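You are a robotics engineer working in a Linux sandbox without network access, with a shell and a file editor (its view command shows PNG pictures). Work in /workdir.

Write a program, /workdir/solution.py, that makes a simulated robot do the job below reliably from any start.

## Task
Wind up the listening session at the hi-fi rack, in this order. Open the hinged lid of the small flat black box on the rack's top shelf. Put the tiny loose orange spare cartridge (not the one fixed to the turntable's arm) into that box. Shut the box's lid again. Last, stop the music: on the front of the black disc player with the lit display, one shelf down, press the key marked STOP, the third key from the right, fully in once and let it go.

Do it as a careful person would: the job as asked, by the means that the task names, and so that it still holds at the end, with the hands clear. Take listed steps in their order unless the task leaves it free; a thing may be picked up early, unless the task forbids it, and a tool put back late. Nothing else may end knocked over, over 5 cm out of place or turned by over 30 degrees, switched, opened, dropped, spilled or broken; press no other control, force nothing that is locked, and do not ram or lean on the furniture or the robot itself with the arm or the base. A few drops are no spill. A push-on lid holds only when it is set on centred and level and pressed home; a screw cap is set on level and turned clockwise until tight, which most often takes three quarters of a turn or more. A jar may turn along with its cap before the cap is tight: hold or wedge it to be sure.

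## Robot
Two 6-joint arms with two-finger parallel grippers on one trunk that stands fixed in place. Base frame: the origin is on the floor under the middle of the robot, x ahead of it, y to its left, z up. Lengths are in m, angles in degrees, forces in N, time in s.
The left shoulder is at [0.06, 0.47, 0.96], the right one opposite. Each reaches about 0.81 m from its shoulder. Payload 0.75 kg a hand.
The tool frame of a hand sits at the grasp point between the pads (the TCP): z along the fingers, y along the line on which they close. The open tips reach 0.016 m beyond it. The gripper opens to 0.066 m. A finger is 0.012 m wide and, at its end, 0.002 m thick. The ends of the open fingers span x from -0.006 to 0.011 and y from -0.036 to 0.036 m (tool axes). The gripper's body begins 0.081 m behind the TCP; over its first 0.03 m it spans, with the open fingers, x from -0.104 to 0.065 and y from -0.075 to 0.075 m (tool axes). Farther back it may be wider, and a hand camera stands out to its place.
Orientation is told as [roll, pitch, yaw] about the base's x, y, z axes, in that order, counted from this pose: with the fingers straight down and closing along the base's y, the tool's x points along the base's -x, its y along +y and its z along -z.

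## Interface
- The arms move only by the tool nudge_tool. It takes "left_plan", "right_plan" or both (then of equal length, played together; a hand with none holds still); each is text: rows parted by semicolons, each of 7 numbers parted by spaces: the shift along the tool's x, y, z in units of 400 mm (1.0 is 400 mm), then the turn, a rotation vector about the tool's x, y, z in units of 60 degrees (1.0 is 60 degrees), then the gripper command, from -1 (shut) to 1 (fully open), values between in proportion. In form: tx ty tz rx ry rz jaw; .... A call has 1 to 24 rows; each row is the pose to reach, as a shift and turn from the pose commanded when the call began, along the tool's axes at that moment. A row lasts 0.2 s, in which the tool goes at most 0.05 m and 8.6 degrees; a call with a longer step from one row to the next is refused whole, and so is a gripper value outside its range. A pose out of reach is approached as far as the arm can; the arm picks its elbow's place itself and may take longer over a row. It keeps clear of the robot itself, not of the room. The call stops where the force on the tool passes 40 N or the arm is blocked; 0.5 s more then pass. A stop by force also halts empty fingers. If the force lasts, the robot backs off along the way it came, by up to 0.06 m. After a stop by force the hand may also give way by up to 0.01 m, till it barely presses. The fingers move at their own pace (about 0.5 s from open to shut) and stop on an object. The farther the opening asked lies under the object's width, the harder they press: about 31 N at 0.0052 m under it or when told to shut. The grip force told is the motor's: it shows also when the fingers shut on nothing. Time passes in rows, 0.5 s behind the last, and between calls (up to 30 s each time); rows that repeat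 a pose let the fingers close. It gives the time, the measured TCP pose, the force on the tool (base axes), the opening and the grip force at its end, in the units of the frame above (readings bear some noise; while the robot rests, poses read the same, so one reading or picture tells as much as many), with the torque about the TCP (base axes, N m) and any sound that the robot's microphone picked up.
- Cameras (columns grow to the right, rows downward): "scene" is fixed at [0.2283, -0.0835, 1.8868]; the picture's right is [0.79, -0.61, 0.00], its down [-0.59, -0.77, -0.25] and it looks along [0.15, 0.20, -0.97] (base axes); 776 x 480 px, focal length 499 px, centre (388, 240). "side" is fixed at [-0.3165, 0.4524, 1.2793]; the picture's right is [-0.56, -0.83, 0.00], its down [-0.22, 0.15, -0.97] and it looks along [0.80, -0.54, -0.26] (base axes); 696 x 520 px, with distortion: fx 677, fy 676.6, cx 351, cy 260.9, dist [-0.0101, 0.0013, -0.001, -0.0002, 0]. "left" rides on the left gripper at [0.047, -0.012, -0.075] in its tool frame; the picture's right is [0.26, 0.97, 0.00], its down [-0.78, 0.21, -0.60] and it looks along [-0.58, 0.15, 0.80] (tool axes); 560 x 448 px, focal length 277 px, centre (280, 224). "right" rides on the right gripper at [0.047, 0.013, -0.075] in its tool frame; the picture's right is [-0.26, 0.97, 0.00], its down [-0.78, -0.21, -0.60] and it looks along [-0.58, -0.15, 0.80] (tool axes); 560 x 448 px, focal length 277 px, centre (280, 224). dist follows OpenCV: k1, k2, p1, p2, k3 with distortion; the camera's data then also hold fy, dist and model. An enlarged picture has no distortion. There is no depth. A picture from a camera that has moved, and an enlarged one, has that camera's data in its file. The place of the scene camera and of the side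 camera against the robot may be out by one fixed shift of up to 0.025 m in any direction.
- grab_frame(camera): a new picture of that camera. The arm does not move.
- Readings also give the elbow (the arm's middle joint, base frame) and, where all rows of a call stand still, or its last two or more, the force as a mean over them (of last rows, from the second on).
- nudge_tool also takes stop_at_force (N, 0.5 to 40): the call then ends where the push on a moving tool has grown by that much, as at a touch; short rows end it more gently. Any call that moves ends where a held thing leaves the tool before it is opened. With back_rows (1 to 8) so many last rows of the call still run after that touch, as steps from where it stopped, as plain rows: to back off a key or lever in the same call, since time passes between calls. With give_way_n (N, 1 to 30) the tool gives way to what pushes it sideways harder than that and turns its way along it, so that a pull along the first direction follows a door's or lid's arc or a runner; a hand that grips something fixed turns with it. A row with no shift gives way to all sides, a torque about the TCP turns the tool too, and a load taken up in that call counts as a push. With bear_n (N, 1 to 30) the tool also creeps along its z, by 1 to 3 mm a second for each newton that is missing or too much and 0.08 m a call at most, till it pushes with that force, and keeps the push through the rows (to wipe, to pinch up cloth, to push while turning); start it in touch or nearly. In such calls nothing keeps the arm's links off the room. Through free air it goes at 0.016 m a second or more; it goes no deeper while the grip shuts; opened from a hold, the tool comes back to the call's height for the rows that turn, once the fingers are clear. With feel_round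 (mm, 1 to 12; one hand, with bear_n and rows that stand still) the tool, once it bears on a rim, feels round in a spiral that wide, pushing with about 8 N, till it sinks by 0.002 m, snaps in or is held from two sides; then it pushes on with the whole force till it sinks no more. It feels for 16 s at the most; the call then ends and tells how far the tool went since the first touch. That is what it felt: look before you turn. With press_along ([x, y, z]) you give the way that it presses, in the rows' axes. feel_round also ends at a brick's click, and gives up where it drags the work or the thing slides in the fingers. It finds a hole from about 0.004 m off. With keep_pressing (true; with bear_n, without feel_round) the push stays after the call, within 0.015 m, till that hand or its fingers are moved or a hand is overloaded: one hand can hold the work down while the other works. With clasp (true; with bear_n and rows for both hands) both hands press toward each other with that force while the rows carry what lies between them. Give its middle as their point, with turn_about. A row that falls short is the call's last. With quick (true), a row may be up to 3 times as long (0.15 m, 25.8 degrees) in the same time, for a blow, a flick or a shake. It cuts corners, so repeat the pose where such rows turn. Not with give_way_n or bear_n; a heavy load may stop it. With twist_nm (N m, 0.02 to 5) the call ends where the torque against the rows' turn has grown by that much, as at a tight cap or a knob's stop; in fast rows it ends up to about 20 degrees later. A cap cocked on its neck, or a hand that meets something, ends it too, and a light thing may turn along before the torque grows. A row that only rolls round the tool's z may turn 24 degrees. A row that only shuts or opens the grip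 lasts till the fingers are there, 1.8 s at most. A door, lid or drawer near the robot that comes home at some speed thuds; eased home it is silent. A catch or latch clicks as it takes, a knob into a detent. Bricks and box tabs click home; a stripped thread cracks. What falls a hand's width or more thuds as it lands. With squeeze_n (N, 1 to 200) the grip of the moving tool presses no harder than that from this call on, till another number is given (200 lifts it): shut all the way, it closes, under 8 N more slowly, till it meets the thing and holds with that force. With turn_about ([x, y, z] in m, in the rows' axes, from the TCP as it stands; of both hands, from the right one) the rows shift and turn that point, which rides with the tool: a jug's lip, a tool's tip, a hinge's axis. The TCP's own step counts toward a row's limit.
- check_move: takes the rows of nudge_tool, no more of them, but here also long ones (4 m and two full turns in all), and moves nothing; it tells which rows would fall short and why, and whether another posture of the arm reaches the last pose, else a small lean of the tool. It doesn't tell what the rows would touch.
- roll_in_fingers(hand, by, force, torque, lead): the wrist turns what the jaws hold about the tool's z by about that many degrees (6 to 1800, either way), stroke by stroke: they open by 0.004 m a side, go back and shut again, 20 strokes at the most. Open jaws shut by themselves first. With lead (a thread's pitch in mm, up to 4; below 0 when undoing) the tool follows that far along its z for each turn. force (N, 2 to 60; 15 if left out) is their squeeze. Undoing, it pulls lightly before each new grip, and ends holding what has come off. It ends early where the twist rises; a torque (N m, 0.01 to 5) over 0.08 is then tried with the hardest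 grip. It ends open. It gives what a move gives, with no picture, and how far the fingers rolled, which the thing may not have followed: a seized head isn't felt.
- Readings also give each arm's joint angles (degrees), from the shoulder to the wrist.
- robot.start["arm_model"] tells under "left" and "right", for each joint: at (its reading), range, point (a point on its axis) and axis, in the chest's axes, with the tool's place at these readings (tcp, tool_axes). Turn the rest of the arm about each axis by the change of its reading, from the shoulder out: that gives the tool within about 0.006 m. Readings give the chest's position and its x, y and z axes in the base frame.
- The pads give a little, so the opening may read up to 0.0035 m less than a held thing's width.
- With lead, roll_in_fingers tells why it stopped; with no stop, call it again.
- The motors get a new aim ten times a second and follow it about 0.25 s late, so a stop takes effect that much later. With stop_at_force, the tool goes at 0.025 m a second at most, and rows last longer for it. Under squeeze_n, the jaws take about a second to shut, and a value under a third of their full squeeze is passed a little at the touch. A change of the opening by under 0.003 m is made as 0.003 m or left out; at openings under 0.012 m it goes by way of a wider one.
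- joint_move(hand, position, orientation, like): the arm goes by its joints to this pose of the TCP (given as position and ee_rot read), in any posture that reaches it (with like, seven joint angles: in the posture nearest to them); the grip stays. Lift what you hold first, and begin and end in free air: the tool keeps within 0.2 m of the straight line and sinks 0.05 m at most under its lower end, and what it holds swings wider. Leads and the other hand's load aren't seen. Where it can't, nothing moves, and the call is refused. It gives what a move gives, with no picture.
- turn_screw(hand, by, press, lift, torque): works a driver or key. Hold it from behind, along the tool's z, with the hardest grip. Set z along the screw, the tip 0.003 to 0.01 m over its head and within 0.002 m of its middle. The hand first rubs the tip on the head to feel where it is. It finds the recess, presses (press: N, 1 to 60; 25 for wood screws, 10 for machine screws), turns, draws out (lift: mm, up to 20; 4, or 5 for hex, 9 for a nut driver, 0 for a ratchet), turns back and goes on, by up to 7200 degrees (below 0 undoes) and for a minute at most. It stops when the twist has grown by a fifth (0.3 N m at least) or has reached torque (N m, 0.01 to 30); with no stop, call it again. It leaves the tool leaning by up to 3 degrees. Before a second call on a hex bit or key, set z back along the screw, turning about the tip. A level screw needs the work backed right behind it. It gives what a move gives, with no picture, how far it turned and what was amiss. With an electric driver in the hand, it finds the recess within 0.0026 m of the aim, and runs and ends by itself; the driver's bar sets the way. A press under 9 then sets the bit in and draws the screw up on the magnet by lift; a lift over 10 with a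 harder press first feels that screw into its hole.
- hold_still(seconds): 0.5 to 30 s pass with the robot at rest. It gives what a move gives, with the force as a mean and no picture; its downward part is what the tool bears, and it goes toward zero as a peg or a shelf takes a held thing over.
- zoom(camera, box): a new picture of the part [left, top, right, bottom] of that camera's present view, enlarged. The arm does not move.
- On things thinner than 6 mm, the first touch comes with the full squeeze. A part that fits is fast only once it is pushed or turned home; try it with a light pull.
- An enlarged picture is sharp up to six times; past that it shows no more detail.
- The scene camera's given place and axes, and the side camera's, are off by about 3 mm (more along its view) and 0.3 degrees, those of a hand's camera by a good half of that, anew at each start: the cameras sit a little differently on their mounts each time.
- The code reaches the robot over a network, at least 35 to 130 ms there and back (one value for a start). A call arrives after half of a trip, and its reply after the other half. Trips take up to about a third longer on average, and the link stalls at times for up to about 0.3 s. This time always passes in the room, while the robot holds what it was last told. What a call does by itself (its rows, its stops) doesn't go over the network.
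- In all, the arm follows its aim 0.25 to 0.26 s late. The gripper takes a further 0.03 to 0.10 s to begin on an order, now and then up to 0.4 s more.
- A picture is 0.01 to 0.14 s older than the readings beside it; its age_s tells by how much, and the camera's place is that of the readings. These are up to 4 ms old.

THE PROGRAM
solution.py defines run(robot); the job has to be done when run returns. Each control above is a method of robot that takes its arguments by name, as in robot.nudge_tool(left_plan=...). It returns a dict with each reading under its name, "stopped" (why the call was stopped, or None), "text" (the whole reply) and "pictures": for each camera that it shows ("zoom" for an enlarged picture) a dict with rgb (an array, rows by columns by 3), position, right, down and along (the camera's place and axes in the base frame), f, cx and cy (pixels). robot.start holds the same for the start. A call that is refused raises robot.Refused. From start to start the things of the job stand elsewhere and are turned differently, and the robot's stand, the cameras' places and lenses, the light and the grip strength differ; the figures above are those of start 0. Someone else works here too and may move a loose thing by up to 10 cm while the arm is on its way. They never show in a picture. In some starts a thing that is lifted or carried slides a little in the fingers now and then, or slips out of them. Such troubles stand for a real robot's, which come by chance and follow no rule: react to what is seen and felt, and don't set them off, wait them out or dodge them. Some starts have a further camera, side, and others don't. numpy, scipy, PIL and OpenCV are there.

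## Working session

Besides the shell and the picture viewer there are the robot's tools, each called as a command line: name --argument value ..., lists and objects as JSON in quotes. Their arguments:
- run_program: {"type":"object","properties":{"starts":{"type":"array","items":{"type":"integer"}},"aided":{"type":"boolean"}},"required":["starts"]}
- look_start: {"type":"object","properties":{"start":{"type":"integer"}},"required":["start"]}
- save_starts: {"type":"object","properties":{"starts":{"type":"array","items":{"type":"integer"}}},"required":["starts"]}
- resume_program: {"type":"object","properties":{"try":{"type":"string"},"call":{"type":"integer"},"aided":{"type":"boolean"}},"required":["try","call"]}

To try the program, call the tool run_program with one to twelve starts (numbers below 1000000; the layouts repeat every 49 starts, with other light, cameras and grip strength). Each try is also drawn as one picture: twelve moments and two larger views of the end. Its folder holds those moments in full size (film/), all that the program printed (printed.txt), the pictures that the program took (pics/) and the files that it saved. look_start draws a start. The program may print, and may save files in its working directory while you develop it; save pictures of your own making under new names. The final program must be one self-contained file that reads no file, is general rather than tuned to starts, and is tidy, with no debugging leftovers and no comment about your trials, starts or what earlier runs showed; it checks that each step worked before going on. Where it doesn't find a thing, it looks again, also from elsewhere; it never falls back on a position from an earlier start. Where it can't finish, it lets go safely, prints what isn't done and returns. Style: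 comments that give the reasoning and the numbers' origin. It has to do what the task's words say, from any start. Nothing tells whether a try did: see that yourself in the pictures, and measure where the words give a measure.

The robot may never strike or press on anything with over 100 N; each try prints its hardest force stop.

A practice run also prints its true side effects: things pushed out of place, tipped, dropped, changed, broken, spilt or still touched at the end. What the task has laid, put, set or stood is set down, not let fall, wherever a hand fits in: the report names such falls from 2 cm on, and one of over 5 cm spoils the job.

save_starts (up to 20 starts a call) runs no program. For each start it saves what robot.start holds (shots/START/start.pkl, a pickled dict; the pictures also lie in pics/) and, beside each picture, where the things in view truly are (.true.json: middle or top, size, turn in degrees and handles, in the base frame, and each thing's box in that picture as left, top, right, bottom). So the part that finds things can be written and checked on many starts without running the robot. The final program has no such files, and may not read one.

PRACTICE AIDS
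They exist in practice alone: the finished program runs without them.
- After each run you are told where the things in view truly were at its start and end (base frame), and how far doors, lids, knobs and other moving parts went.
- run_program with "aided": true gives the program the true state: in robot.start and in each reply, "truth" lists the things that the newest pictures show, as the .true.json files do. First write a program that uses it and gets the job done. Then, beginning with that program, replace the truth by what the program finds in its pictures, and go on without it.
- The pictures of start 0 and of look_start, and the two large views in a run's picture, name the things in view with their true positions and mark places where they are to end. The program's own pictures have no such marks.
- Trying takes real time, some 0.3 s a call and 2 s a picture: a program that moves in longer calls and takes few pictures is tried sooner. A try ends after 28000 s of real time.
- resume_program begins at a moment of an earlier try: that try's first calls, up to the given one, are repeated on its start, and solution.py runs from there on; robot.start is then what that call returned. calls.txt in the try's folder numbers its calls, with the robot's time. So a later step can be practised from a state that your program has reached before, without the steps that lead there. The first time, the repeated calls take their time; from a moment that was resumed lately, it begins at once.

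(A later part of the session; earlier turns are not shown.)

```bash
cd /workdir && cat src/a_core.py src/b_room.py src/c_arm.py
```

```text
from itertools import product

import cv2
import numpy as np
from scipy.optimize import least_squares
from scipy.sparse import coo_matrix
from scipy.sparse.csgraph import dijkstra
from scipy.spatial.transform import Rotation

# ---------------------------------------------------------------- geometry

X, Y, Z = np.eye(3)
FINGERS_DOWN = np.diag([-1.0, 1.0, -1.0])    # the tool's axes at roll = pitch = yaw = 0


class Failed(Exception):
    """A step could not be done."""


def turn(vector):
    return Rotation.from_rotvec(vector).as_matrix()


def turn_vector(matrix):
    return Rotation.from_matrix(matrix).as_rotvec()


def yawed(degrees):
    return turn(Z * np.radians(degrees))


def wrap(degrees):
    return (degrees + 180) % 360 - 180


def aim(heading, dip, roll=0):
    """Tool axes with the fingers on this heading and dipped this far under level.

    At roll 0 the fingers close sideways and the hand camera is under them.
    """
    return yawed(heading) @ turn(Y * np.radians(dip - 90)) @ FINGERS_DOWN @ yawed(roll)


def nearest_rotation(matrix):
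    u, _, v = np.linalg.svd(matrix)
    return u @ v


class Pose:
    """Axes R and origin p; pose @ x carries points or poses out of this frame."""

    def __init__(self, R, p):
        self.R, self.p = np.array(R, float), np.array(p, float)

    def __matmul__(self, other):
        if isinstance(other, Pose):
            return Pose(self.R @ other.R, self.R @ other.p + self.p)
        return np.asarray(other, float) @ self.R.T + self.p

    def inv(self):
        return Pose(self.R.T, -self.R.T @ self.p)

    def shifted(self, by):
        return Pose(self.R, self.p + by)

    def toward(self, other, share):
        step = turn_vector(self.R.T @ other.R) * share
        return Pose(self.R @ turn(step), self.p + (other.p - self.p) * share)

    def apart(self, other):
        """Distance (m) and angle (degrees) to another pose."""
        angle = np.linalg.norm(turn_vector(self.R.T @ other.R))
        return np.linalg.norm(other.p - self.p), np.degrees(angle)

    @property
    def yaw(self):
        return np.degrees(np.arctan2(self.R[1, 0], self.R[0, 0]))


def with_point_at(place, R, point):
    """The tool pose with axes R that has this point of the tool at that place."""
    return Pose(R, np.asarray(place, float) - R @ point)


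class Kinematics:
    """The six turning joints of one arm, from robot.start["arm_model"]."""

    def __init__(self, start, side):
        model = start["arm_model"][side]
        self.used = np.flatnonzero(np.linalg.norm(model["axis"], axis=1) > 0.5)
        chest = Pose(nearest_rotation(np.array(start["chest axes"]).T), start["chest position"])
        self.zero = np.radians(model["at"])[self.used]
        self.low, self.high = np.radians(model["range"])[self.used].T
        self.point = chest @ np.array(model["point"])[self.used]
        axis = np.array(model["axis"])[self.used] @ chest.R.T
        self.axis = axis / np.linalg.norm(axis, axis=1, keepdims=True)
        self.cross = np.array([np.cross(np.eye(3), a) for a in self.axis])
        self.tool = chest @ Pose(nearest_rotation(np.array(model["tool_axes"]).T), model["tcp"])

    def chain(self, q):
        """Tool axes, tool place, joint places and joint axes for joint angles (..., 6)."""
        angle = (np.asarray(q) - self.zero)[..., None, None]
        steps = np.eye(3) + np.sin(angle) * self.cross + (1 - np.cos(angle)) * (self.cross @ self.cross)
        R, place, places, axes = np.eye(3), self.point[0], [], []
        for i, end in enumerate([*self.point[1:], self.tool.p]):
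            R = R @ steps[..., i, :, :]
            places.append(np.broadcast_to(place, R.shape[:-1]))
            axes.append(R @ self.axis[i])
            place = place + R @ (end - self.point[i])
        return R @ self.tool.R, place, np.stack(places, -2), np.stack(axes, -2)

    def pose(self, q):
        return Pose(*self.chain(q)[:2])

    def solve(self, pose, q):
        """Joint angles for a pose, by damped Newton steps from q; None if there are none."""
        for _ in range(40):
            R, p, places, axes = self.chain(q)
            error = np.r_[pose.p - p, turn_vector(pose.R @ R.T)]
            if np.abs(error).max() < 1e-5:
                return q
            jacobian = np.c_[np.cross(axes, p - places), axes].T
            step = jacobian.T @ np.linalg.solve(jacobian @ jacobian.T + 1e-6 * np.eye(6), error)
            q = q + step * min(1, 0.4 / np.abs(step).max())
        return None


# ---------------------------------------------------------------- the hand and the room
# All sizes were measured in camera pictures. The rack's frame has its origin on the top
# shelf under the turntable's front left corner, x toward the wall and y to the left.

SHELF_Z = 0.886            # the top shelf over the floor
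SHELF_LEFT = 0.105         # its left edge
SHELF_RIGHT = -0.586
SHELF_MIDDLE = -0.24       # where its front edge is hollowed out most
COVER_Z = 0.158            # top of the turntable's clear cover
OPEN = 0.066               # the gripper's full opening
TIP_Z = 0.016              # fingertips beyond the TCP


def shelf_front(y):
    """x of the shelves' hollow front edge."""
    return np.interp(np.abs(y - SHELF_MIDDLE), [0, 0.10, 0.20, 0.25, 0.30, 0.35],
                     [-0.033, -0.038, -0.057, -0.077, -0.102, -0.102])


def cuboid_points(low, high, pitch=0.015):
    grid = np.meshgrid(*[np.linspace(a, b, int(np.ceil((b - a) / pitch)) + 1)
                         for a, b in zip(low, high)], indexing="ij")
    points = np.stack(grid, -1).reshape(-1, 3)
    return points[(np.isclose(points, low) | np.isclose(points, high)).any(1)]


def finger_points(side, gap):
    """Outline of a finger: 13 x 2 mm at its tip, tapering out to 57 x 27 mm at its root."""
    return np.array([[x, side * (gap / 2 + y), TIP_Z - back]
                     for back in np.linspace(0, 0.066, 7)
                     for x in (-0.005 - 0.47 * back, 0.008 + 0.2 * back)
                     for y in (0, 0.002 + 0.38 * back)])


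SHUT_FINGERS = np.vstack([finger_points(side, 0) for side in (-1, 1)])
HAND_PARTS = [
    cuboid_points((-0.021, -0.075, -0.111), (0.021, 0.075, -0.078)),    # finger rails
    cuboid_points((-0.036, -0.027, -0.078), (0.021, 0.027, -0.050), 0.03),    # roots of the shut fingers
    cuboid_points((-0.110, -0.022, -0.148), (-0.033, 0.022, -0.092)),   # bracket on the back
    cuboid_points((0.035, -0.026, -0.092), (0.065, 0.026, -0.061)),     # hand camera
    cuboid_points((-0.033, -0.033, -0.225), (0.033, 0.033, -0.111), 0.02)]    # motor and wrist
HAND_BODY = np.vstack(HAND_PARTS)


def cuboid_distance(points, low, high):
    outside = np.maximum(np.subtract(low, points), np.subtract(points, high))
    return np.linalg.norm(np.maximum(outside, 0), axis=-1) + np.minimum(outside.max(-1), 0)


def room_distance(points, origin, ignore=()):
    """Distance of points (base frame) from the fixed things, with the rack's origin at this place."""
    local = points - origin
    x, y, z = np.moveaxis(local, -1, 0)
    plan = np.maximum(shelf_front(y) - x, np.maximum(y - SHELF_LEFT, SHELF_RIGHT - y))
    level = np.minimum(np.abs(z + 0.013) - 0.013, z + 0.225)    # top shelf; all from the next one down
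    parts = {
        "shelf": np.hypot(np.maximum(plan, 0), np.maximum(level, 0)) + np.minimum(np.maximum(plan, level), 0),
        "pillars": np.hypot(np.hypot(x + 0.055, np.abs(y - SHELF_MIDDLE) - 0.30), np.maximum(z + 0.04, 0)) - 0.036,
        "turntable's feet": cuboid_distance(local, (0.02, -0.46, 0), (0.38, -0.02, 0.033)),
        "plinth": cuboid_distance(local, (0, -0.48, 0.033), (0.40, 0, 0.080)),
        "cover": cuboid_distance(local, (0.0105, -0.4725, 0.080), (0.40, -0.0075, COVER_Z)),
        "player": cuboid_distance(local, (0.020, -0.46, -0.23), (0.36, -0.02, -0.118)),
        "fir cones on it": cuboid_distance(local, (0.04, -0.46, -0.118), (0.36, -0.02, -0.06)),
        "left speaker": cuboid_distance(local, (-0.12, 0.58, -1), (0.4, 1.1, 0.25)),
        "right speaker": cuboid_distance(local, (-0.07, -1.3, -1), (0.4, -0.86, 0.11)),
        "robot's table": cuboid_distance(points, (-1, -0.6, 0.772), (0.178, 0.6, 0.836))}
    return np.min([d for name, d in parts.items() if name not in ignore], axis=0)


# ---------------------------------------------------------------- moving an arm

# A joint comes to rest short of its aim by its sag and by its friction, the latter against the
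# way it last moved (degrees, from commands against readings). Aiming that much further cancels it.
SAG = np.radians([0, -2.7, -0.7, 0, 0, 0])    # for each metre that the wrist is out from the shoulder
FRICTION = np.radians([0.13, 0.83, 0.43, 0.2, 0.27, 0.16])
FREE_AIR = 0.025    # clearance on the way from one place to another
FELL_SHORT = "out of reach"    # in the reply, if the robot left out rows to keep clear of itself


class Arm:
    """One arm. Its poses are in the rack's frame, with the joint offsets that its camera found."""

    def __init__(self, robot, side):
        self.robot, self.side = robot, side
        self.kin = Kinematics(robot.start, side)
        self.offset = np.zeros(6)
        self.origin = np.zeros(3)    # of the rack, in the base frame, as this arm sees it
        self.views, self.sounds = [], []
        self.jaw = OPEN
        self.other = None
        self.obstacles = []          # loose things to keep clear of: (pose, low corner, high corner)
        self.random = np.random.default_rng(0)
        self.way = np.zeros(6)       # in which each joint last moved, from -1 to 1
        self.trim = np.zeros(6)      # what is left of the lag near the present posture
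        self.take(robot.start)
        # Beside the shoulder, higher than all the furniture, out of the scene camera's way.
        self.command(Pose(aim(0, 80), [0.25, 0.48 if side == "left" else -0.48, 1.2]))
        self.rest = self.goal

    def command(self, pose):
        """Rows count from the commanded pose, which no reading tells. This move sets it outright."""
        angles = Rotation.from_matrix(pose.R @ FINGERS_DOWN).as_euler("xyz", degrees=True)
        self.take(self.robot.joint_move(hand=self.side, position=pose.p.tolist(), orientation=angles.tolist(),
                                        like=list(self.reply[self.side + "_joint angles"])))
        self.commanded, self.goal = pose, self.joints

    def take(self, reply):
        self.reply = reply
        self.sounds += [line for line in reply.get("text", "").splitlines() if line.startswith("heard")]
        R = Rotation.from_euler("xyz", reply[self.side + "_ee_rot"], degrees=True).as_matrix()
        self.read = Pose(R @ FINGERS_DOWN, reply[self.side + "_position"])
        rough = np.radians(reply[self.side + "_joint angles"])[self.kin.used]
        fine = self.kin.solve(self.read, rough)    # the pose is told more finely than the angles
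        self.joints = rough if fine is None or np.abs(fine - rough).max() > 0.02 else fine
        self.gap, self.force = reply[self.side + "_finger_gap"], np.array(reply[self.side + "_ft_force"])

    def clicked(self, since):
        return any("click" in sound for sound in self.sounds[since:])

    @property
    def q(self):
        return self.joints + self.offset

    @property
    def pose(self):
        return self.pose_at(self.q)

    def pose_at(self, q):
        return self.kin.pose(q).shifted(-self.origin)

    def look(self):
        self.views.append(View(self.robot.grab_frame(camera=self.side)["pictures"][self.side], self))
        return self.views[-1]

    def clearance(self, q, gap=OPEN, ignore=(), fingers=True):
        """Least distance of the arm from the room and from the other arm, for postures (..., 6)."""
        R, p, places, _ = self.kin.chain(q)
        hand = np.vstack([HAND_BODY] + [finger_points(side, gap) for side in (-1, 1) if fingers])
        points = np.concatenate([hand @ np.swapaxes(R, -1, -2) + p[..., None, :], link_points(places)], -2)
        radius = np.r_[np.zeros(len(hand)), np.full(points.shape[-2] - len(hand), 0.04)]
        distance = room_distance(points, self.origin, ignore)
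        for pose, low, high in [] if "loose" in ignore else self.obstacles:
            distance = np.minimum(distance, cuboid_distance(pose.inv() @ (points - self.origin), low, high))
        if self.other:
            R, p, places, _ = self.other.kin.chain(self.other.q)
            spine = np.vstack([link_points(places), np.linspace(places[4], p, 5)])
            near = np.linalg.norm(points[..., ::5, None, :] - spine, axis=-1).min(-1) - 0.11
            distance[..., ::5] = np.minimum(distance[..., ::5], near)
        return (distance - radius).min(-1)

    def allowed(self, q, spare=1.0):
        """Inside the joints' ranges, the elbow bent, and away from the straight wrist, where it flips."""
        read = q - self.offset
        inside = ((read > self.kin.low + 0.06 * spare) & (read < self.kin.high - 0.06 * spare)).all(-1)
        return inside & (read[..., 2] > np.radians(14) * spare) & (read[..., 4] > np.radians(13) * spare)

    def posture(self, pose, near=None):
        """Allowed joint angles for a pose, or None."""
        pose = pose.shifted(self.origin)
        wrist = pose @ (-0.2 * Z) - self.kin.point[1]
        if np.linalg.norm(wrist) > 0.606:    # upper arm plus forearm
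            return None
        base = np.arctan2(wrist[1], wrist[0])
        seeds = [self.q if near is None else near] + [[base, 0.2, 1.5, a, 1.0, -a] for a in (0, 1.5, -1.5)]
        for seed in seeds:
            q = self.kin.solve(pose, np.array(seed))
            if q is not None:
                if q[4] < 0:    # the wrist's other solution
                    q = q * [1, 1, 1, 1, -1, 1] + [0, 0, 0, np.pi, 0, np.pi]
                q = (q + np.pi) % (2 * np.pi) - np.pi
                if self.allowed(q):
                    return q
        return None

    def track(self, poses, q, step=0.02, angle=6.0, spare=1.0):
        """Postures along straight lines from posture q through these poses, or None."""
        last, path = self.pose_at(q), []
        for pose in poses:
            length, swing = last.apart(pose)
            count = int(max(length / step, swing / angle)) + 1
            for i in range(1, count + 1):
                before, q = q, self.kin.solve(last.toward(pose, i / count).shifted(self.origin), q)
                if q is None or not self.allowed(q, spare) or np.abs(q - before).max() > 0.5:
                    return None
                path.append(q)
            last = pose

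    def slide(self, poses, step=0.02, angle=6.0, **options):
        """Move in straight lines through these poses. This may use up margins that the plans keep."""
        path = self.track(poses, self.goal + self.offset, step, angle, spare=0.4)
        if path is None:
            raise Failed(f"the {self.side} arm can't follow its path")
        return self.follow(path, **options)

    def route(self, goal):
        """Postures through free air to the goal: direct, or by way of one or two random ones."""
        start = self.goal + self.offset
        ends = np.minimum(self.clearance(np.array([start, goal])) - 0.003, FREE_AIR)

        def free(path):    # close to either end, as much room as there is at that end is enough
            need = np.min([room + 0.03 * np.abs(path - end).max(1) for room, end in zip(ends, (start, goal))], 0)
            inner = np.abs(path - start).max(1) > 0.15
            return self.allowed(path[inner]).all() and (self.clearance(path) >= np.minimum(need, FREE_AIR)).all()

        if free(joint_line(start, goal)):
            return joint_line(start, goal)
        trees = [[(start, [start])], [(goal, [goal])]]
        for attempt in range(1500):
            middle = start + (goal - start) * self.random.random()
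            via = middle + self.random.normal(0, 0.15 + attempt / 1500, 6) - [0, 0.15, 0, 0, 0, 0]
            if not self.allowed(via) or self.clearance(via) < FREE_AIR:
                continue
            joined = []
            for tree in trees:
                node, way = min(tree, key=lambda item: np.abs(item[0] - via).sum())
                if free(joint_line(node, via)):
                    tree.append((via, way + [via]))
                    joined.append(way + [via])
            if len(joined) == 2:
                way = joined[0] + joined[1][-2::-1]
                return np.vstack([joint_line(a, b) for a, b in zip(way, way[1:])])
        raise Failed(f"no free way for the {self.side} arm")

    def go(self, goal, **options):
        """Move through free air to a posture or a pose."""
        if isinstance(goal, Pose):
            goal = self.posture(goal)
        if goal is None:
            raise Failed(f"a pose is out of the {self.side} arm's reach")
        self.trim = np.zeros(6)
        for _ in range(3):    # near the straight wrist, friction alone can read as 40 N and stop the arm
            if not self.follow(self.route(goal), **options):
                return
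        raise Failed(f"the {self.side} arm is blocked")

    def true_up(self):
        """In free air: let the moves that follow make up for what the joints are now off their goal."""
        self.trim = np.clip(self.trim + self.goal - self.joints, -0.01, 0.01)

    def ease(self):
        """Start the next move from where the hand is, not from where it was pushing toward."""
        self.goal = self.joints

    def park(self):
        self.go(self.rest + self.offset)

    def sag(self, q):
        places = self.kin.chain(q)[2]
        return SAG * np.linalg.norm((places[4] - places[1])[:2])

    def follow(self, path, jaw=None, hold=1, **options):
        """Send postures as rows. Returns why the robot stopped, if it did."""
        if jaw is not None:
            self.jaw = jaw
        rows, before = [], self.commanded
        for q in np.asarray(path) - self.offset:
            change, self.goal = q - self.goal, q
            self.way = self.way + (np.sign(change) - self.way) * np.clip(np.abs(change) / np.radians(0.08), 0, 1)
            pose = self.kin.pose(q + self.sag(q) + FRICTION * self.way + self.trim)
            length, swing = before.apart(pose)
            count = int(max(length / 0.045, swing / 8.0)) + 1    # a row's limits, with a margin
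            rows += [before.toward(pose, i / count) for i in range(1, count + 1)]
            before = pose
        return self.send(rows + rows[-1:] * hold, **options)

    def send(self, rows, **options):
        for first in range(0, len(rows), 24):
            part, back = rows[first:first + 24], self.commanded.inv()
            numbers = [[*(back @ pose.p) / 0.4, *np.degrees(turn_vector(back.R @ pose.R)) / 60,
                        2 * self.jaw / OPEN - 1] for pose in part]
            plan = "; ".join(" ".join(f"{value:.5f}" for value in row) for row in numbers)
            self.take(self.robot.nudge_tool(**{self.side + "_plan": plan}, **options))
            self.commanded = part[-1]
            stopped = self.reply["stopped"] or (FELL_SHORT if FELL_SHORT in self.reply["text"] else None)
            if stopped:    # the commanded pose is now unknown; it can be a centimetre from the read one
                self.command(self.kin.pose(self.joints + self.sag(self.joints)))
                return stopped
        return None

    def set_jaw(self, gap, **options):
        self.jaw = gap
        return self.send([self.commanded] * 3, **options)


def joint_line(a, b):
    return np.linspace(a, b, int(np.abs(b - a).max() / 0.07) + 2)[1:]


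def link_points(places):
    """Points along the upper arm and the forearm, from the places of the joints."""
    share = np.linspace(0, 1, 9)[:, None]
    shoulder, elbow, wrist = (places[..., None, i, :] for i in (1, 2, 4))
    return np.concatenate([shoulder + (elbow - shoulder) * share[4:], elbow + (wrist - elbow) * share[1:]], -2)
```

```bash
cd /workdir && cat src/h_job.py
```

```text
# ---------------------------------------------------------------- the job

TIPS = np.array([0.002, 0, TIP_Z])        # between the fingertips, in the tool's frame
TIPS_LOW = np.array([0.008, 0, TIP_Z])    # their edge that comes down first on a slant

# Places of the fingertips with heading, dip and roll. They show the rack from all the ways that
# the hands will work from, and keep 5 cm from it, as its place is known only to 3 cm at first.
SURVEY = {
    "left": [(-0.08, 0.05, 0.28, 0, 75, 0), (-0.10, -0.10, 0.20, -30, 70, 0), (-0.10, 0.02, 0.13, -20, 42, 0),
             (-0.06, 0.12, 0.20, -20, 70, 0), (-0.05, 0.12, 0.15, -45, 50, 0), (0.04, 0.14, 0.13, -95, 50, 0),
             (0.05, 0.18, 0.09, -90, 10, -90)],
    "right": [(-0.08, -0.45, 0.28, 0, 75, 0), (-0.09, -0.30, 0.23, 30, 65, 0), (-0.10, -0.38, 0.14, -15, 55, 0),
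              (-0.09, -0.25, 0.08, 25, 38, 0), (-0.09, -0.36, 0.09, 0, 40, -50), (-0.09, -0.36, 0.07, 0, 40, 0)]}

LANE_X, LANE_Y = (0.0, 0.05), 0.074            # here the box's corners pass the plinth, and it can't tip off the shelf
AT_WALL = Pose(yawed(-90), [0.05, 0.066, 0])    # the box with its hinge toward the plinth
CRACK_Z, CRACK_GAP = 0.017, 0.017    # the upper fingertip then lifts the lip by 9 mm; the catch lets go at 4 mm
GRIP_Z = 0.0075    # of the fingertips on the cartridge: their lowest corner then just clears the shelf
STAND_OFF = 0.018    # from the keys, while the hand gets there
CARRY = 0.010      # it is carried this low, so that it comes to no harm if it slips


def tips_at(place, heading, dip, roll=0, point=TIPS):
    return with_point_at(place, aim(heading, dip, roll), point)


def on_lid(place, z, heading, roll=0):
    return tips_at([place[0], place[1], z], heading, 65, roll, TIPS_LOW)


def edgewise(x, y, z, dip, gap=0.0):
    """The hand on edge and pointing at the plinth's side, with its lower fingertip at this place."""
    return tips_at([x, y, z], -90, dip, -90, TIPS + gap / 2 * Y)


def box_solids(box, lid):
    """The box as cuboids to keep clear of: one if it is shut, else its walls and its lid."""
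    x, y = BOX_LONG / 2, BOX_WIDE / 2
    if lid == 0:
        return [(box, (-x, -y, 0), (x, y, LID_Z))]
    return [(box, (-x, -y, 0), (x, WALL - y, RIM_Z)), (box, (-x, y - WALL, 0), (x, y, RIM_Z)),
            (box, (-x, -y, 0), (WALL - x, y, RIM_Z)), (box, (x - WALL, -y, 0), (x, y, RIM_Z)),
            (box @ lid_frame(lid), (-LID_LONG, -y, 0), (0, y, LID_Z - RIM_Z))]


class Job:
    def __init__(self, robot):
        self.robot = robot
        self.left, self.right = Arm(robot, "left"), Arm(robot, "right")
        self.left.other, self.right.other = self.right, self.left
        self.box = self.box_home = self.cartridge = None
        self.lid = 0

    # ------------------------------------------------------------ looking round

    def look_round(self):
        self.left.origin = self.right.origin = self.seek_rack()
        self.survey(self.left, 0.04)
        self.left.park()
        self.right.origin = self.left.origin
        self.survey(self.right, 0.02)
        self.right.park()

    def seek_rack(self):
        for swing in (0, 0.5, -0.4):    # radians outward at the shoulders, in case an arm hides it
            for arm, out in ((self.left, 1), (self.right, -1)):
                arm.follow(joint_line(arm.goal, arm.rest + [out * swing, 0, 0, 0, 0, 0]))
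            origin = find_rack(View(self.robot.grab_frame(camera="scene")["pictures"]["scene"]))
            if origin is not None:
                return origin
        raise Failed("the rack isn't seen")

    def survey(self, arm, reach):
        for _ in self.tour(arm, SURVEY[arm.side]):
            pass
        calibrate(arm, reach)

    def tour(self, arm, places, room=FREE_AIR):
        """Pictures from those of these places that the arm gets to."""
        for x, y, z, *angles in places:
            q = arm.posture(tips_at([x, y, z], *angles))
            if q is not None and arm.clearance(q) > room:
                arm.go(q, jaw=OPEN)
                yield arm.look()

    # ------------------------------------------------------------ moving the box

    def note_box(self, box, lid=0):
        self.box, self.lid = box, lid
        self.left.obstacles = self.right.obstacles = box_solids(box, lid)

    def seek_box(self):
        """Find the shut box anywhere beside the turntable."""
        for view in self.tour(self.left, [(-0.04, 0.10, 0.18, -25, 68), (0.04, 0.13, 0.18, -40, 68),
                                          (-0.12, 0.06, 0.18, -20, 68), (0.04, 0.16, 0.15, -80, 68)], 0.015):
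            found = find_box(view, Pose(np.eye(3), [(self.left.pose @ TIPS)[0] + 0.08, 0.05, 0]), 0.17)
            if found:
                return self.note_box(*found)
        raise Failed("the box isn't seen")

    def hover_over_box(self, heading):
        """Bring the fingertips just over the lid, and make sure that the box is still there."""
        arm = self.left
        for _ in range(5):
            arm.go(on_lid(self.box.p - 0.015 * yawed(heading)[:, 0], LID_Z + 0.025, heading), jaw=0.058)
            expected, found = self.box, find_box(arm.look(), self.box, 0.07)
            if found is None:
                self.seek_box()
                continue
            self.note_box(*found)
            if self.box.apart(expected)[0] < 0.02:
                return
        raise Failed("the box isn't seen under the hand")

    def bring_box(self, goal, near, straight):
        """Drag the shut box with two fingertips on its lid till it is this near (m, degrees) to a pose.

        The tips are too close together to twist it on the spot against the shelf's friction,
        but while it slides it turns with them, by some 80 %. So it is turned on a zigzag.
        """
        for _ in range(12):
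            heading = -66 - np.clip(wrap(goal.yaw - self.box.yaw), -50, 50) / 2
            self.hover_over_box(heading)
            box, rest = self.box, wrap(goal.yaw - self.box.yaw)
            self.box_home = self.box_home or box
            if abs(rest) < straight and box.apart(goal)[0] < near:
                return True
            angle, way = np.clip(1.25 * rest, -52, 52) if abs(rest) >= straight / 2 else 0, []
            if abs(angle) > 12:
                first, passes = int(box.p[0] < np.mean(LANE_X)), int(np.ceil(abs(angle) / 17.5))
                way = [(np.array([box.p[0], LANE_Y, 0]), 0)]
                way += [(np.array([LANE_X[(first + i) % 2], LANE_Y, 0]), angle * (i + 1) / passes) for i in range(passes)]
            if abs(rest) < 36:    # the box trails the tips by some 4 mm
                step = goal.p - (way[-1][0] if way else box.p)
                way.append((goal.p + 0.004 * step / max(np.linalg.norm(step), 0.004), angle))
            self.stroke(heading, way)
        return False

    def stroke(self, heading, way):
        """Press on the middle of the lid, and go through these places and turns."""
        arm, box = self.left, self.box
        self.feel_lid(heading)
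        sunk = LID_Z - 0.009    # the arm gives 1 to 2 N a millimetre
        place, turned = way[-1]
        roll = -2.5 * np.sign(turned)    # the soft wrist would otherwise roll off the finger that has to push
        arm.slide([on_lid(box.p, sunk, heading)] + [on_lid(p, sunk, heading + a, roll) for p, a in way],
                  step=0.008, angle=4)
        arm.ease()
        arm.slide([arm.pose.shifted(0.025 * Z)])
        self.note_box(Pose(yawed(box.yaw + 0.8 * turned), place))

    def feel_lid(self, heading):
        """Come down till the fingertips no longer follow. That gives the rack's height better than the pictures do."""
        arm, height = self.left, np.inf
        arm.slide([on_lid(self.box.p, LID_Z + 0.008, heading)], step=0.008)
        for z in LID_Z - np.arange(0.004, 0.02, 0.004):
            arm.slide([on_lid(self.box.p, z, heading)], step=0.008)
            before, height = height, (arm.pose @ TIPS_LOW)[2]
            if before - height < 0.002:
                arm.origin = arm.origin + np.clip(before - LID_Z, -0.005, 0.005) * Z
                return

    # ------------------------------------------------------------ the lid

    def open_lid(self):
        """The box is too wide to grip and too light to stay put under a pull on its lid. So it is turned
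        with its hinge to the plinth, which holds it while two fingertips spread the lid from the body."""
        if self.box is None:
            self.seek_box()
        for push in (25, 28, 30, 28, 32, 30):    # as read, with some 6 N of friction
            self.bring_lid_down()
            if not self.bring_box(AT_WALL, 0.012, 8):
                raise Failed("the box doesn't follow the fingers")
            wall = self.crack_lid(push)
            if abs(wall - BOX_LONG) < 0.012 and any(self.get_under_lid(wall) for _ in range(2)):
                self.left.origin = self.left.origin + (wall - BOX_LONG) * Y    # touch is surer than the pictures
                self.raise_lid()
            if self.look_into_box():
                return
        raise Failed("the lid doesn't open")

    def crack_lid(self, push):
        """Push the box to the plinth with the lower fingertip, which sticks to the wall by friction, and
        lift the lid's lip out of its catch with the upper one. Gives the y at which the wall was felt."""
        arm, x, front = self.left, self.box.p[0], (self.box @ (-BOX_LONG / 2 * X))[1]
        arm.go(edgewise(x, front + 0.034, CRACK_Z, -4), jaw=0)    # pointing up keeps the upper tip off the wall
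        arm.slide([edgewise(x, front + 0.012, CRACK_Z, -4)], step=0.008)
        arm.true_up()
        drift = 0
        for y in BOX_LONG - np.arange(0.010, 0.045, 0.004):    # the outstretched arm gives only 0.6 N a millimetre
            if arm.slide([edgewise(x - drift, y, CRACK_Z, -4)], step=0.005):
                y += 0.005    # the force passed the robot's limit
                break
            tip = arm.pose @ TIPS
            if arm.force[1] > push or np.linalg.norm(arm.force) > 36 or tip[1] < BOX_LONG - 0.012:
                break
            drift += 0.6 * (tip[0] - x)    # the wrist swerves, which would use up the friction
        wall = (arm.pose @ TIPS)[1]
        arm.slide([edgewise(x - drift, y, CRACK_Z, -4, CRACK_GAP)], step=0.004, jaw=CRACK_GAP)
        arm.slide([edgewise(x, BOX_LONG + 0.018, CRACK_Z, -4, CRACK_GAP)], step=0.008)
        return wall

    def get_under_lid(self, wall):
        """Touch the wall again, lift the freed lid by its lip, and dip the hand about the lower tip.

        The upper tip can only go in if the lid has come up; else it pushes the lower one 8 mm off the wall, not 3.
        """
        arm, x = self.left, self.box.p[0]
        arm.slide([edgewise(x, wall + 0.015, CRACK_Z, -2)], step=0.004, jaw=0)
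        arm.slide([edgewise(x, wall - 0.010, CRACK_Z, -2)], step=0.005)
        arm.slide([edgewise(x, wall - 0.010, CRACK_Z + 0.001, 0, CRACK_GAP)], step=0.004, jaw=CRACK_GAP)
        arm.slide([edgewise(x, wall - 0.005, CRACK_Z + 0.002, 25, CRACK_GAP)], step=0.004, angle=4)
        if (arm.pose @ (TIPS + CRACK_GAP / 2 * Y))[1] < wall + 0.0055:
            return True
        arm.slide([edgewise(x, wall + 0.03, CRACK_Z, 15, CRACK_GAP)], step=0.006, jaw=0.012)
        return False

    def raise_lid(self):
        """With the upper fingertip under it, swing the lid up and lay it flat against the plinth.

        The last push is under the plinth's top edge, so that a gap for a finger stays between lid and cover.
        """
        arm, x, gap = self.left, self.box.p[0], 0.045
        arm.slide([edgewise(x, BOX_LONG, 0.017, 35, 0.030)], step=0.004, angle=4, jaw=0.030)
        arm.slide([edgewise(x, BOX_LONG + 0.002, 0.017, 35, gap)], step=0.004, jaw=gap)
        arm.slide([edgewise(x, BOX_LONG + 0.007, z, 35, gap) for z in (0.019, RIM_Z + 0.011)], step=0.006)    # over the wall
        arm.slide([edgewise(x, y, z, 33, -gap) for y, z in ((0.080, 0.081), (0.055, 0.090))], step=0.007)
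        arm.slide([edgewise(x, y, z, 36, -0.02) for y, z in ((0.030, 0.085), (0.014, 0.072), (0.003, 0.070))],
                  step=0.006, jaw=0.02)
        arm.slide([edgewise(x, 0.03, 0.075, 36, -0.02), edgewise(x, 0.10, 0.11, 30, -0.02)])
        self.note_box(Pose(AT_WALL.R, [x, 0.068, 0]), 90)

    def look_into_box(self):
        """Look at the box from the side; gives that picture if its lid is up, else None."""
        x = self.box.p[0]
        for view in self.tour(self.left, [(x - 0.10, 0.08, 0.16, -20, 62), (x - 0.09, 0.08, 0.10, -20, 50),
                                          (x - 0.13, 0.09, 0.19, -15, 68)], 0.015):
            found = find_box(view, self.box, 0.11, lids=range(0, 33, 8))    # further up, the label faces away
            if found:
                return self.note_box(*found)
            box = find_open_box(view, self.box, 0.11)
            lid = lid_angle(view, box) if box else 0
            if lid:
                self.note_box(box, lid)
                return view if lid > 78 else None
        return self.seek_box()

    def shut_lid(self):
        """Shut it, and put the box back. A stiff catch is pressed home there, where the shelf backs the lip."""
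        heard = len(self.left.sounds)
        self.bring_lid_down()
        self.put_box_back()
        for _ in range(2):
            if not self.left.clicked(heard):
                self.press_lid(self.box @ ((0.012 - BOX_LONG / 2) * X))
                self.put_box_back()
        if not self.left.clicked(heard):
            raise Failed("the lid's catch doesn't click")

    def bring_lid_down(self):
        for _ in range(4):
            if self.lid == 0:
                return
            if self.lid > 35:
                self.lower_lid()
            self.press_lid([self.box.p[0], SHELF_LEFT - 0.010])    # any further out, the box would tip
            self.look_into_box()
        raise Failed("the lid doesn't come down")

    def lower_lid(self):
        """Hook the fingers behind the lid's top and bring it down.

        Between an upright lid and the cover there is barely room for one fingertip, which may land on the
        lid's edge instead. That drags it too, but would jam further down. So the hook is then set anew.
        """
        if self.lid > 80:
            self.sweep_lid([(self.lid, 0.140), (self.lid, 0.114), (72, 0.113), (72, 0.140)], 0.032)
            self.note_box(self.box, 73)
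        hook = self.lid + 10
        arc = zip(np.linspace(hook, 30, 6), np.linspace(0.108, 0.098, 6))    # inward: that pins the light box
        self.sweep_lid([(hook, 0.140), *arc], 0)
        self.left.ease()
        self.left.slide([self.left.pose.shifted(0.015 * Z - 0.05 * self.left.pose.R[:, 2])], step=0.01)
        self.note_box(self.box, 28)

    def sweep_lid(self, places, gap):
        """Take the upper fingertip through places 6 mm behind the lid, given by its angle and the radius."""
        arm = self.left

        def behind(angle, radius, lean):
< truncated lines 293-348 >
...35]
            free = [(h, d) for h in (15, 0, -15, -30, -45, -60) for d in (27, 36, 45, 55, 65, 72)]
            stations = [(lifted(cartridge), None)]
            if y < -0.05:
                stations += [((-0.021, y + 0.04, low), None), ((-0.023, -0.005, low), free)]
            stations += [((*beside, low + 0.003), free), ((*beside, high), free), ((*inside, high), steep),
                         ((*inside, WALL + 0.009), None)]
            poses = find_way(self.left, q, (heading, dip), stations, set())
            if poses:
                return heading, dip, poses
        return None

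    def plan_relay(self, cartridge):
        """A grip of the right hand, and poses that set the cartridge down where the left one gets it; or None."""
        y = cartridge.p[1]
        for heading, dip, q in grips(self.right, cartridge):
            plans = []
            for to in np.arange(-0.04, y + 0.02, -0.025):
                ends = [(h, dip) for h in (0, 15, -15, 30)
                        if next(grips(self.left, Pose(yawed(h), [-0.021, to, 0])), None)]
                stations = [(lifted(cartridge), None), ((-0.021, to, GRIP_Z + CARRY), ends),
                            ((-0.021, to, GRIP_Z - 0.001), None)]
                poses = find_way(self.right, q, (heading, dip), stations, set())
                if poses:
                    plans.append((heading, dip, poses))
            if plans:
                return plans[len(plans) // 2]    # well within the reach of both
        return None

    def stow_cartridge(self):
        seen = (find_cartridge(view) for view in self.right.views + self.left.views)
        self.cartridge = next(filter(None, seen), None)
        arm = self.left
        for _ in range(8):
            if self.cartridge is None:
                self.seek_cartridge(arm)
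            self.right.park()
            arm, plan = self.left, self.plan_to_box(self.cartridge)
            if plan is None:
                self.left.park()
                arm, plan = self.right, self.plan_relay(self.cartridge)
            if plan is None:    # seemingly out of reach: see whether it really lies there
                self.cartridge = None
                continue
            heading, dip, poses = plan
            if not self.pick(arm, heading, dip):
                continue
            self.carry(arm, poses)
            if arm is self.left:
                view = self.look_into_box()
                if view and holds_cartridge(view, self.box):
                    return
                self.cartridge = view and find_cartridge(view)
                if not view:
                    self.open_lid()
            else:
                self.cartridge = find_cartridge(arm.look())
        raise Failed("the cartridge doesn't get into the box")

    def pick(self, arm, heading, dip):
        """Look again from close by, as it may have been moved, and take it; tells whether it is held."""
        expected = self.cartridge
        arm.go(over(tips_at([*expected.p[:2], GRIP_Z], heading, dip)), jaw=OPEN)
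        self.cartridge = find_cartridge(arm.look())
        if self.cartridge is None or np.linalg.norm((self.cartridge.p - expected.p)[:2]) > 0.012:
            return False
        grip = tips_at([*self.cartridge.p[:2], GRIP_Z], heading, dip)
        arm.slide([grip.toward(over(grip), 0.5)], step=0.008, jaw=0.05)
        arm.true_up()
        arm.slide([grip], step=0.006)
        arm.set_jaw(0)
        if arm.gap > 0.010:    # it is 16 mm wide, and the pads give 3.5 mm
            return True
        self.let_go(arm)
        self.cartridge = find_cartridge(arm.look())
        return False

    def carry(self, arm, poses):
        """Carry and set down. The robot ends a move by itself if the thing slips out."""
        stopped = arm.slide(poses[:-1], step=0.012)
        if not stopped and arm.gap > 0.010:
            arm.true_up()
            arm.slide(poses[-1:], step=0.006)
        self.let_go(arm)

    def let_go(self, arm):
        arm.set_jaw(max(arm.gap + 0.014, 0.03))
        arm.ease()
        arm.slide([over(arm.pose)], step=0.008)

    # ------------------------------------------------------------ the key

    def press_stop(self):
        arm = self.right
        self.left.park()
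        way = self.plan_to_key()
        arm.go(way[0], jaw=0)
        arm.true_up()
        try:
            self.thread(way)
            # Without a click the key wasn't pressed, so another try is no second press.
            if not any(self.press_key(self.seek_key(way[-1]) + miss * Z, way[-1]) for miss in (0, 0.004, -0.004)):
                raise Failed("the STOP key doesn't click")
        finally:
            self.back_out(way)

    def thread(self, way):
        """Follow the way in. In a narrow slot, shift it away from whichever side stops the hand."""
        arm, shift, stops, first = self.right, 0.0, 0, 0
        while first < len(way) - 1:
            stopped = arm.slide([pose.shifted(shift * X) for pose in way[first:-1][:3]], step=0.008, angle=4)
            if not stopped:
                first += 3
                continue
            stops += 1
            if stops > 5:
                raise Failed("the hand doesn't get under the shelf")
            shift += 0.0025 if stopped == FELL_SHORT else -0.0025    # of its own table; else it met the shelf
            first = max(nearest(way, arm.pose) - 1, 0)
        arm.slide(way[-1:], step=0.008)

    def back_out(self, way):
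        """Where the slot is tight the hand may jam on its way up, so it then rests under the shelf, touching nothing."""
        arm = self.right
        back = way[nearest(way, arm.pose)::-1]
        path = arm.track(back, arm.goal + arm.offset, 0.008, 4, spare=0.4)
        room = arm.clearance(path, 0)
        roomy = np.argmax(room > 0.009)
        tight = np.flatnonzero(room[roomy:] < 0.008)
        if len(tight):
            arm.follow(path[:roomy + tight[0]])
        elif not arm.follow(path):
            arm.park()

    def press_key(self, key, stand_off):
        """Push the key home in one move, as it might click twice if the hand wavered; tells whether it clicked."""
        arm, heard = self.right, len(self.right.sounds)
        arm.slide([before_key(key, 0.017, stand_off.R)], step=0.006)
        for distance in (0.011, 0.007):    # the joints now lag as they will in the push
            arm.slide([before_key(key, distance, stand_off.R)], step=0.004)
            arm.true_up()
        for depth in (0.013, 0.021, 0.029):    # the arm gives about 1 N a millimetre, and droops, so the aim rises
            stopped = arm.slide([before_key(key + 0.25 * depth * Z, -depth, stand_off.R)], step=0.004)
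            if stopped or arm.clicked(heard) or arm.force[0] < -30:
                break
        self.leave_key(key)
        arm.slide([stand_off], step=0.008)
        return arm.clicked(heard)

    def leave_key(self, key):
        """Draw back along the fingers: a steep fingertip that is dragged down the key's face sticks in it."""
        arm = self.right
        for pull in (0.008, 0.014, 0.020):
            arm.ease()
            arm.slide([arm.pose.shifted(-pull * arm.pose.R[:, 2] - 0.004 * X)], step=0.004)
            if (arm.pose @ TIPS)[0] < key[0] - 0.005:
                return

    def plan_to_key(self):
        """The roomiest way found from free air to just before the key. The hand points square at it if it can."""
        arm, slants, plans = self.right, [], []
        for angles in product((0, 20), range(25, 62, 3), (-90, 90)):
            q = arm.posture(before_key(STOP_KEY, 0.01, aim(*angles)))
            if q is not None and arm.track([before_key(STOP_KEY, -0.03, aim(*angles))], q) is not None:
                slants.append((min(arm.clearance(q, fingers=False), 0.022) - 1e-4 * (5 * angles[0] + angles[1]), angles))
        for (_, angles), y in product(sorted(slants, reverse=True)[:4], (STOP_KEY[1], -0.30, SHELF_MIDDLE)):
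            way = way_under_shelf(arm, y, *angles)
            q = arm.posture(way[0])
            path = None if q is None else arm.track(way, q)
            if path is not None:
                plans.append((np.sort(arm.clearance(path, 0))[:8].mean(), way))
                if plans[-1][0] > 0.014:
                    break
        room, way = max(plans, key=lambda plan: plan[0], default=(-1, None))
        if room < -0.003:
            raise Failed("the STOP key is out of reach")
        return way

    def seek_key(self, stand_off):
        for aside, down in ((0.022, 0.010), (0.032, 0.006), (0.014, 0.014)):    # so that it shows past the fingers
            self.right.slide([stand_off.shifted(-aside * stand_off.R[:, 0] - down * Z)], step=0.008)
            key = find_stop_key(self.right.look())
            if key is not None:
                return key
        raise Failed("the STOP key isn't seen")


def nearest(poses, pose):
    return int(np.argmin([other.apart(pose)[0] for other in poses]))


def before_key(key, distance, R):
    """The hand on edge with axes R, and the upper corner of its shut fingertips this far before a key."""
    return with_point_at(key - distance * X, R, TIPS + 0.002 * np.sign(R[0, 1]) * Y)


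def way_under_shelf(arm, y, heading, dip, roll):
    """Poses that take the hand from free air through the slot between the robot's table and the top shelf to the key.

    The slot can be narrower than the rails are long, so they go through one end at a time. This is the
    roomiest way on a grid of the hand's x, z and dip, in the plane at this y.
    """
    goal = before_key(STOP_KEY, STAND_OFF, aim(heading, dip, roll))
    pitch, rails, dips = 0.002, np.array([0, 0, -0.095]), np.arange(dip - 9, 116, 3)
    xs, zs = np.arange(-0.40, 0.12, pitch), np.arange(-0.34, 0.34, pitch)
    plane = np.stack(np.meshgrid(xs, [y], zs, indexing="ij"), -1)[:, 0]
    distance, room = np.float32(room_distance(plane + arm.origin, arm.origin)), []
    for angle in dips:
        outline = np.zeros((141, 141), np.uint8)
        for part in HAND_PARTS + [SHUT_FINGERS]:
            side_view = ((part - rails) @ aim(heading, angle, roll).T)[:, [2, 0]]
            cv2.polylines(outline, [cv2.convexHull(np.int32(np.round(side_view / pitch + 70)))], True, 1)
        room.append(cv2.erode(distance, outline)[70:-70, 70:-70])
    cost = (np.clip(room, -0.005, 0.03) + 0.006) ** -2
    nodes = np.arange(cost.size).reshape(cost.shape)
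    a, b = (np.concatenate([np.delete(nodes, end, axis).ravel() for axis in range(3)]) for end in (0, -1))
    graph = coo_matrix((cost.flat[a] + cost.flat[b], (a, b)), shape=(cost.size, cost.size))
    goal_at_y = goal.shifted((y - STOP_KEY[1]) * Y)
    x, y, z = goal_at_y @ rails
    end = nodes[3, np.abs(xs[70:] - x).argmin(), np.abs(zs[70:] - z).argmin()]
    total, before = dijkstra(graph, directed=False, indices=end, return_predecessors=True)
    path = [min(nodes[:, :, -1].ravel(), key=total.__getitem__)]
    while path[-1] != end:
        path.append(before[path[-1]])
    i, j, k = np.unravel_index(np.pad(path, 3, "edge"), cost.shape)
    steps = [np.convolve(values, np.ones(7) / 7, "valid")[::4] for values in (dips[i], xs[70 + j], zs[70 + k])]
    way = [with_point_at([x, y, z], aim(heading, angle, roll), rails) for angle, x, z in zip(*steps)]
    return way + [goal_at_y, goal]


CARTRIDGE_LOOKS = {
    "left": [(-0.10, -0.10, 0.20, -30, 70), (-0.08, 0.05, 0.22, -10, 72), (-0.09, -0.20, 0.12, -30, 50),
             (-0.10, -0.04, 0.10, -10, 45)],
    "right": [(-0.09, -0.30, 0.23, 30, 65), (-0.08, -0.45, 0.22, 0, 72), (-0.09, -0.25, 0.10, 25, 45),
              (-0.10, -0.40, 0.10, 0, 45)]}


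def over(grip):
    """Where the hand comes from and goes to: back along the fingers and a little up."""
    return grip.shifted(0.018 * Z - 0.025 * grip.R[:, 2])


def lifted(cartridge):
    """Where the fingertips go first with it: a little up, and out from under the plinth if it lies there."""
    x, y, _ = cartridge.p
    return min(x, -0.018) if y < 0.02 else x, y, GRIP_Z + CARRY


def passable(arm, q, poses, gap):
    """Postures from q through these poses, if nothing but the shelf under the fingers comes near; else None."""
    path = arm.track(poses, q)
    if path is None or arm.clearance(path, gap, ["shelf"]).min() < 0.004:
        return None
    return path if arm.clearance(path, fingers=False).min() > 0.007 else None


def grips(arm, cartridge):
    """Ways to take the cartridge, best first: heading, dip and the posture on it.

    Steeper than some 50 degrees the back of the hand meets the cover. The closing fingers
    turn the cartridge straight, so they need not be quite square to it.
    """
    square = (cartridge.yaw + 45) % 90 - 45
    options = [(abs(miss) + 0.7 * abs(dip - 45) + 0.1 * abs(side + miss), side + miss, dip)
               for side in (square - 90, square, square + 90) for miss in range(-24, 25, 8)
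               for dip in (20, 27, 36, 45, 52) if abs(side + miss) < 55]
    for _, heading, dip in sorted(options):
        grip = tips_at([*cartridge.p[:2], GRIP_Z], heading, dip)
        q = arm.posture(grip)
        if q is not None and passable(arm, q, [grip, over(grip)], 0.05) is not None:
            yield heading, dip, q


def find_way(arm, q, angles, stations, dead_ends):
    """Poses through stations (a place of the fingertips, and its choice of heading and dip), or None.

    The hand turns as little as it can. A station without a choice keeps the angles.
    """
    if not stations:
        return []
    place, choices = stations[0]
    for choice in sorted([angles] if choices is None else choices, key=lambda c: np.hypot(*np.subtract(c, angles))):
        pose = tips_at(place, *choice)
        if (len(stations), choice) in dead_ends or arm.posture(pose, q) is None:
            continue
        path = passable(arm, q, [pose], 0.03)
        if path is not None:
            rest = find_way(arm, path[-1], choice, stations[1:], dead_ends)
            if rest is not None:
                return [pose] + rest
            dead_ends.add((len(stations), choice))
    return None


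def holds_cartridge(view, box):
    """Whether something orange lies between the box's walls, under its rim."""
    places = [box.inv() @ view.on_plane(blob.mean(0), WALL + CARTRIDGE[2] / 2) for blob in orange_blobs(view)]
    return any(abs(x) < BOX_LONG / 2 - WALL and abs(y) < BOX_WIDE / 2 - WALL for x, y, _ in places)


def run(robot):
    job = Job(robot)
    steps = [("look round", job.look_round), ("open the lid", job.open_lid),
             ("put the cartridge into the box", job.stow_cartridge),
             ("shut the lid and put the box back", job.shut_lid), ("press STOP", job.press_stop)]
    for i, (_, step) in enumerate(steps):
        try:
            step()
        except (Failed, robot.Refused) as trouble:
            print(f"Stopped, as {trouble}. Not done: {'; '.join(name for name, _ in steps[i:])}.")
            return
    print("Done.")
```

```bash
cd /workdir && sed -n 285,352p src/h_job.py
```

```text
        self.left.slide([self.left.pose.shifted(0.015 * Z - 0.05 * self.left.pose.R[:, 2])], step=0.01)
        self.note_box(self.box, 28)

    def sweep_lid(self, places, gap):
        """Take the upper fingertip through places 6 mm behind the lid, given by its angle and the radius."""
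        arm = self.left

        def behind(angle, radius, lean):
            _, y, z = self.box @ lid_frame(angle) @ (-radius, 0, LID_Z - RIM_Z + 0.006)
            R = turn(-np.radians(lean) * Y) @ aim(-90, np.clip(angle - 20, 28, 58), -90)
            return with_point_at([self.box.p[0], max(y, -0.004), z], R, TIPS - gap / 2 * Y)    # the cover is at -0.0075

        for lean in (0, 12, 24):    # toward the robot, for more reach
            poses = [behind(*place, lean) for place in places]
            q = arm.posture(poses[0].shifted(0.012 * (Y + Z)))
            if q is not None and arm.track(poses, q) is not None:
                break
        arm.go(q, jaw=gap)
        arm.slide(poses[:1], step=0.008)
        arm.true_up()
        arm.slide(poses[1:], step=0.006)

    def press_lid(self, place):
        """Press down on the lid here, in steps, till its catch clicks."""
        arm = self.left
        arm.go(on_lid(place, LID_Z + 0.025 + 0.09 * np.tan(np.radians(self.lid)), -76), jaw=0.02)
        heard = len(arm.sounds)
        for z in LID_Z - np.arange(0.002, 0.045, 0.004):
            stopped = arm.slide([on_lid(place, z, -76)], step=0.006)
            missed = (arm.pose @ TIPS_LOW)[2] < RIM_Z - 0.002
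            if stopped or missed or arm.clicked(heard) or np.linalg.norm(arm.force) > 33:
                break
        arm.ease()
        arm.slide([arm.pose.shifted(0.03 * Z)])
        self.note_box(self.box)

    def put_box_back(self):
        """Back to where it stood: it counts as in place within 5 cm and 30 degrees."""
        self.bring_box(self.box_home, 0.012, 10)
        distance, angle = self.box.apart(self.box_home)
        if distance > 0.04 or angle > 25:
            raise Failed("the box doesn't go back to its place")

    # ------------------------------------------------------------ the cartridge

    def seek_cartridge(self, arm=None):
        """Look along the shelf, beginning with this arm's camera."""
        for arm in (self.right, self.left) if arm is self.right else (self.left, self.right):
            arm.other.park()
            for view in self.tour(arm, CARTRIDGE_LOOKS[arm.side], 0.015):
                self.cartridge = find_cartridge(view)
                if self.cartridge:
                    return
        raise Failed("the cartridge isn't seen")

    def plan_to_box(self, cartridge):
        """A grip of the left hand, and the poses that carry the cartridge from there into the box; or None."""
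        y = cartridge.p[1]
        low, high = GRIP_Z + CARRY, RIM_Z + 0.02
        inside = self.box.p[:2] + (0.006, 0.012)    # leaves the slanting fingers most room between the walls
        beside = [min(-0.03, self.box.p[0] - 0.08), inside[1] - 0.01]
        for heading, dip, q in grips(self.left, cartridge):
            # Only a steeper hand fits into the box. Tilted by under 35 degrees, the cartridge settles flat.
            steep = [(h, d) for d in (62, 55, 68) for h in (-30, -20, -45) if d - dip <= 35]
            free = [(h, d) for h in (15, 0, -15, -30, -45, -60) for d in (27, 36, 45, 55, 65, 72)]
            stations = [(lifted(cartridge), None)]
            if y < -0.05:
                stations += [((-0.021, y + 0.04, low), None), ((-0.023, -0.005, low), free)]
```

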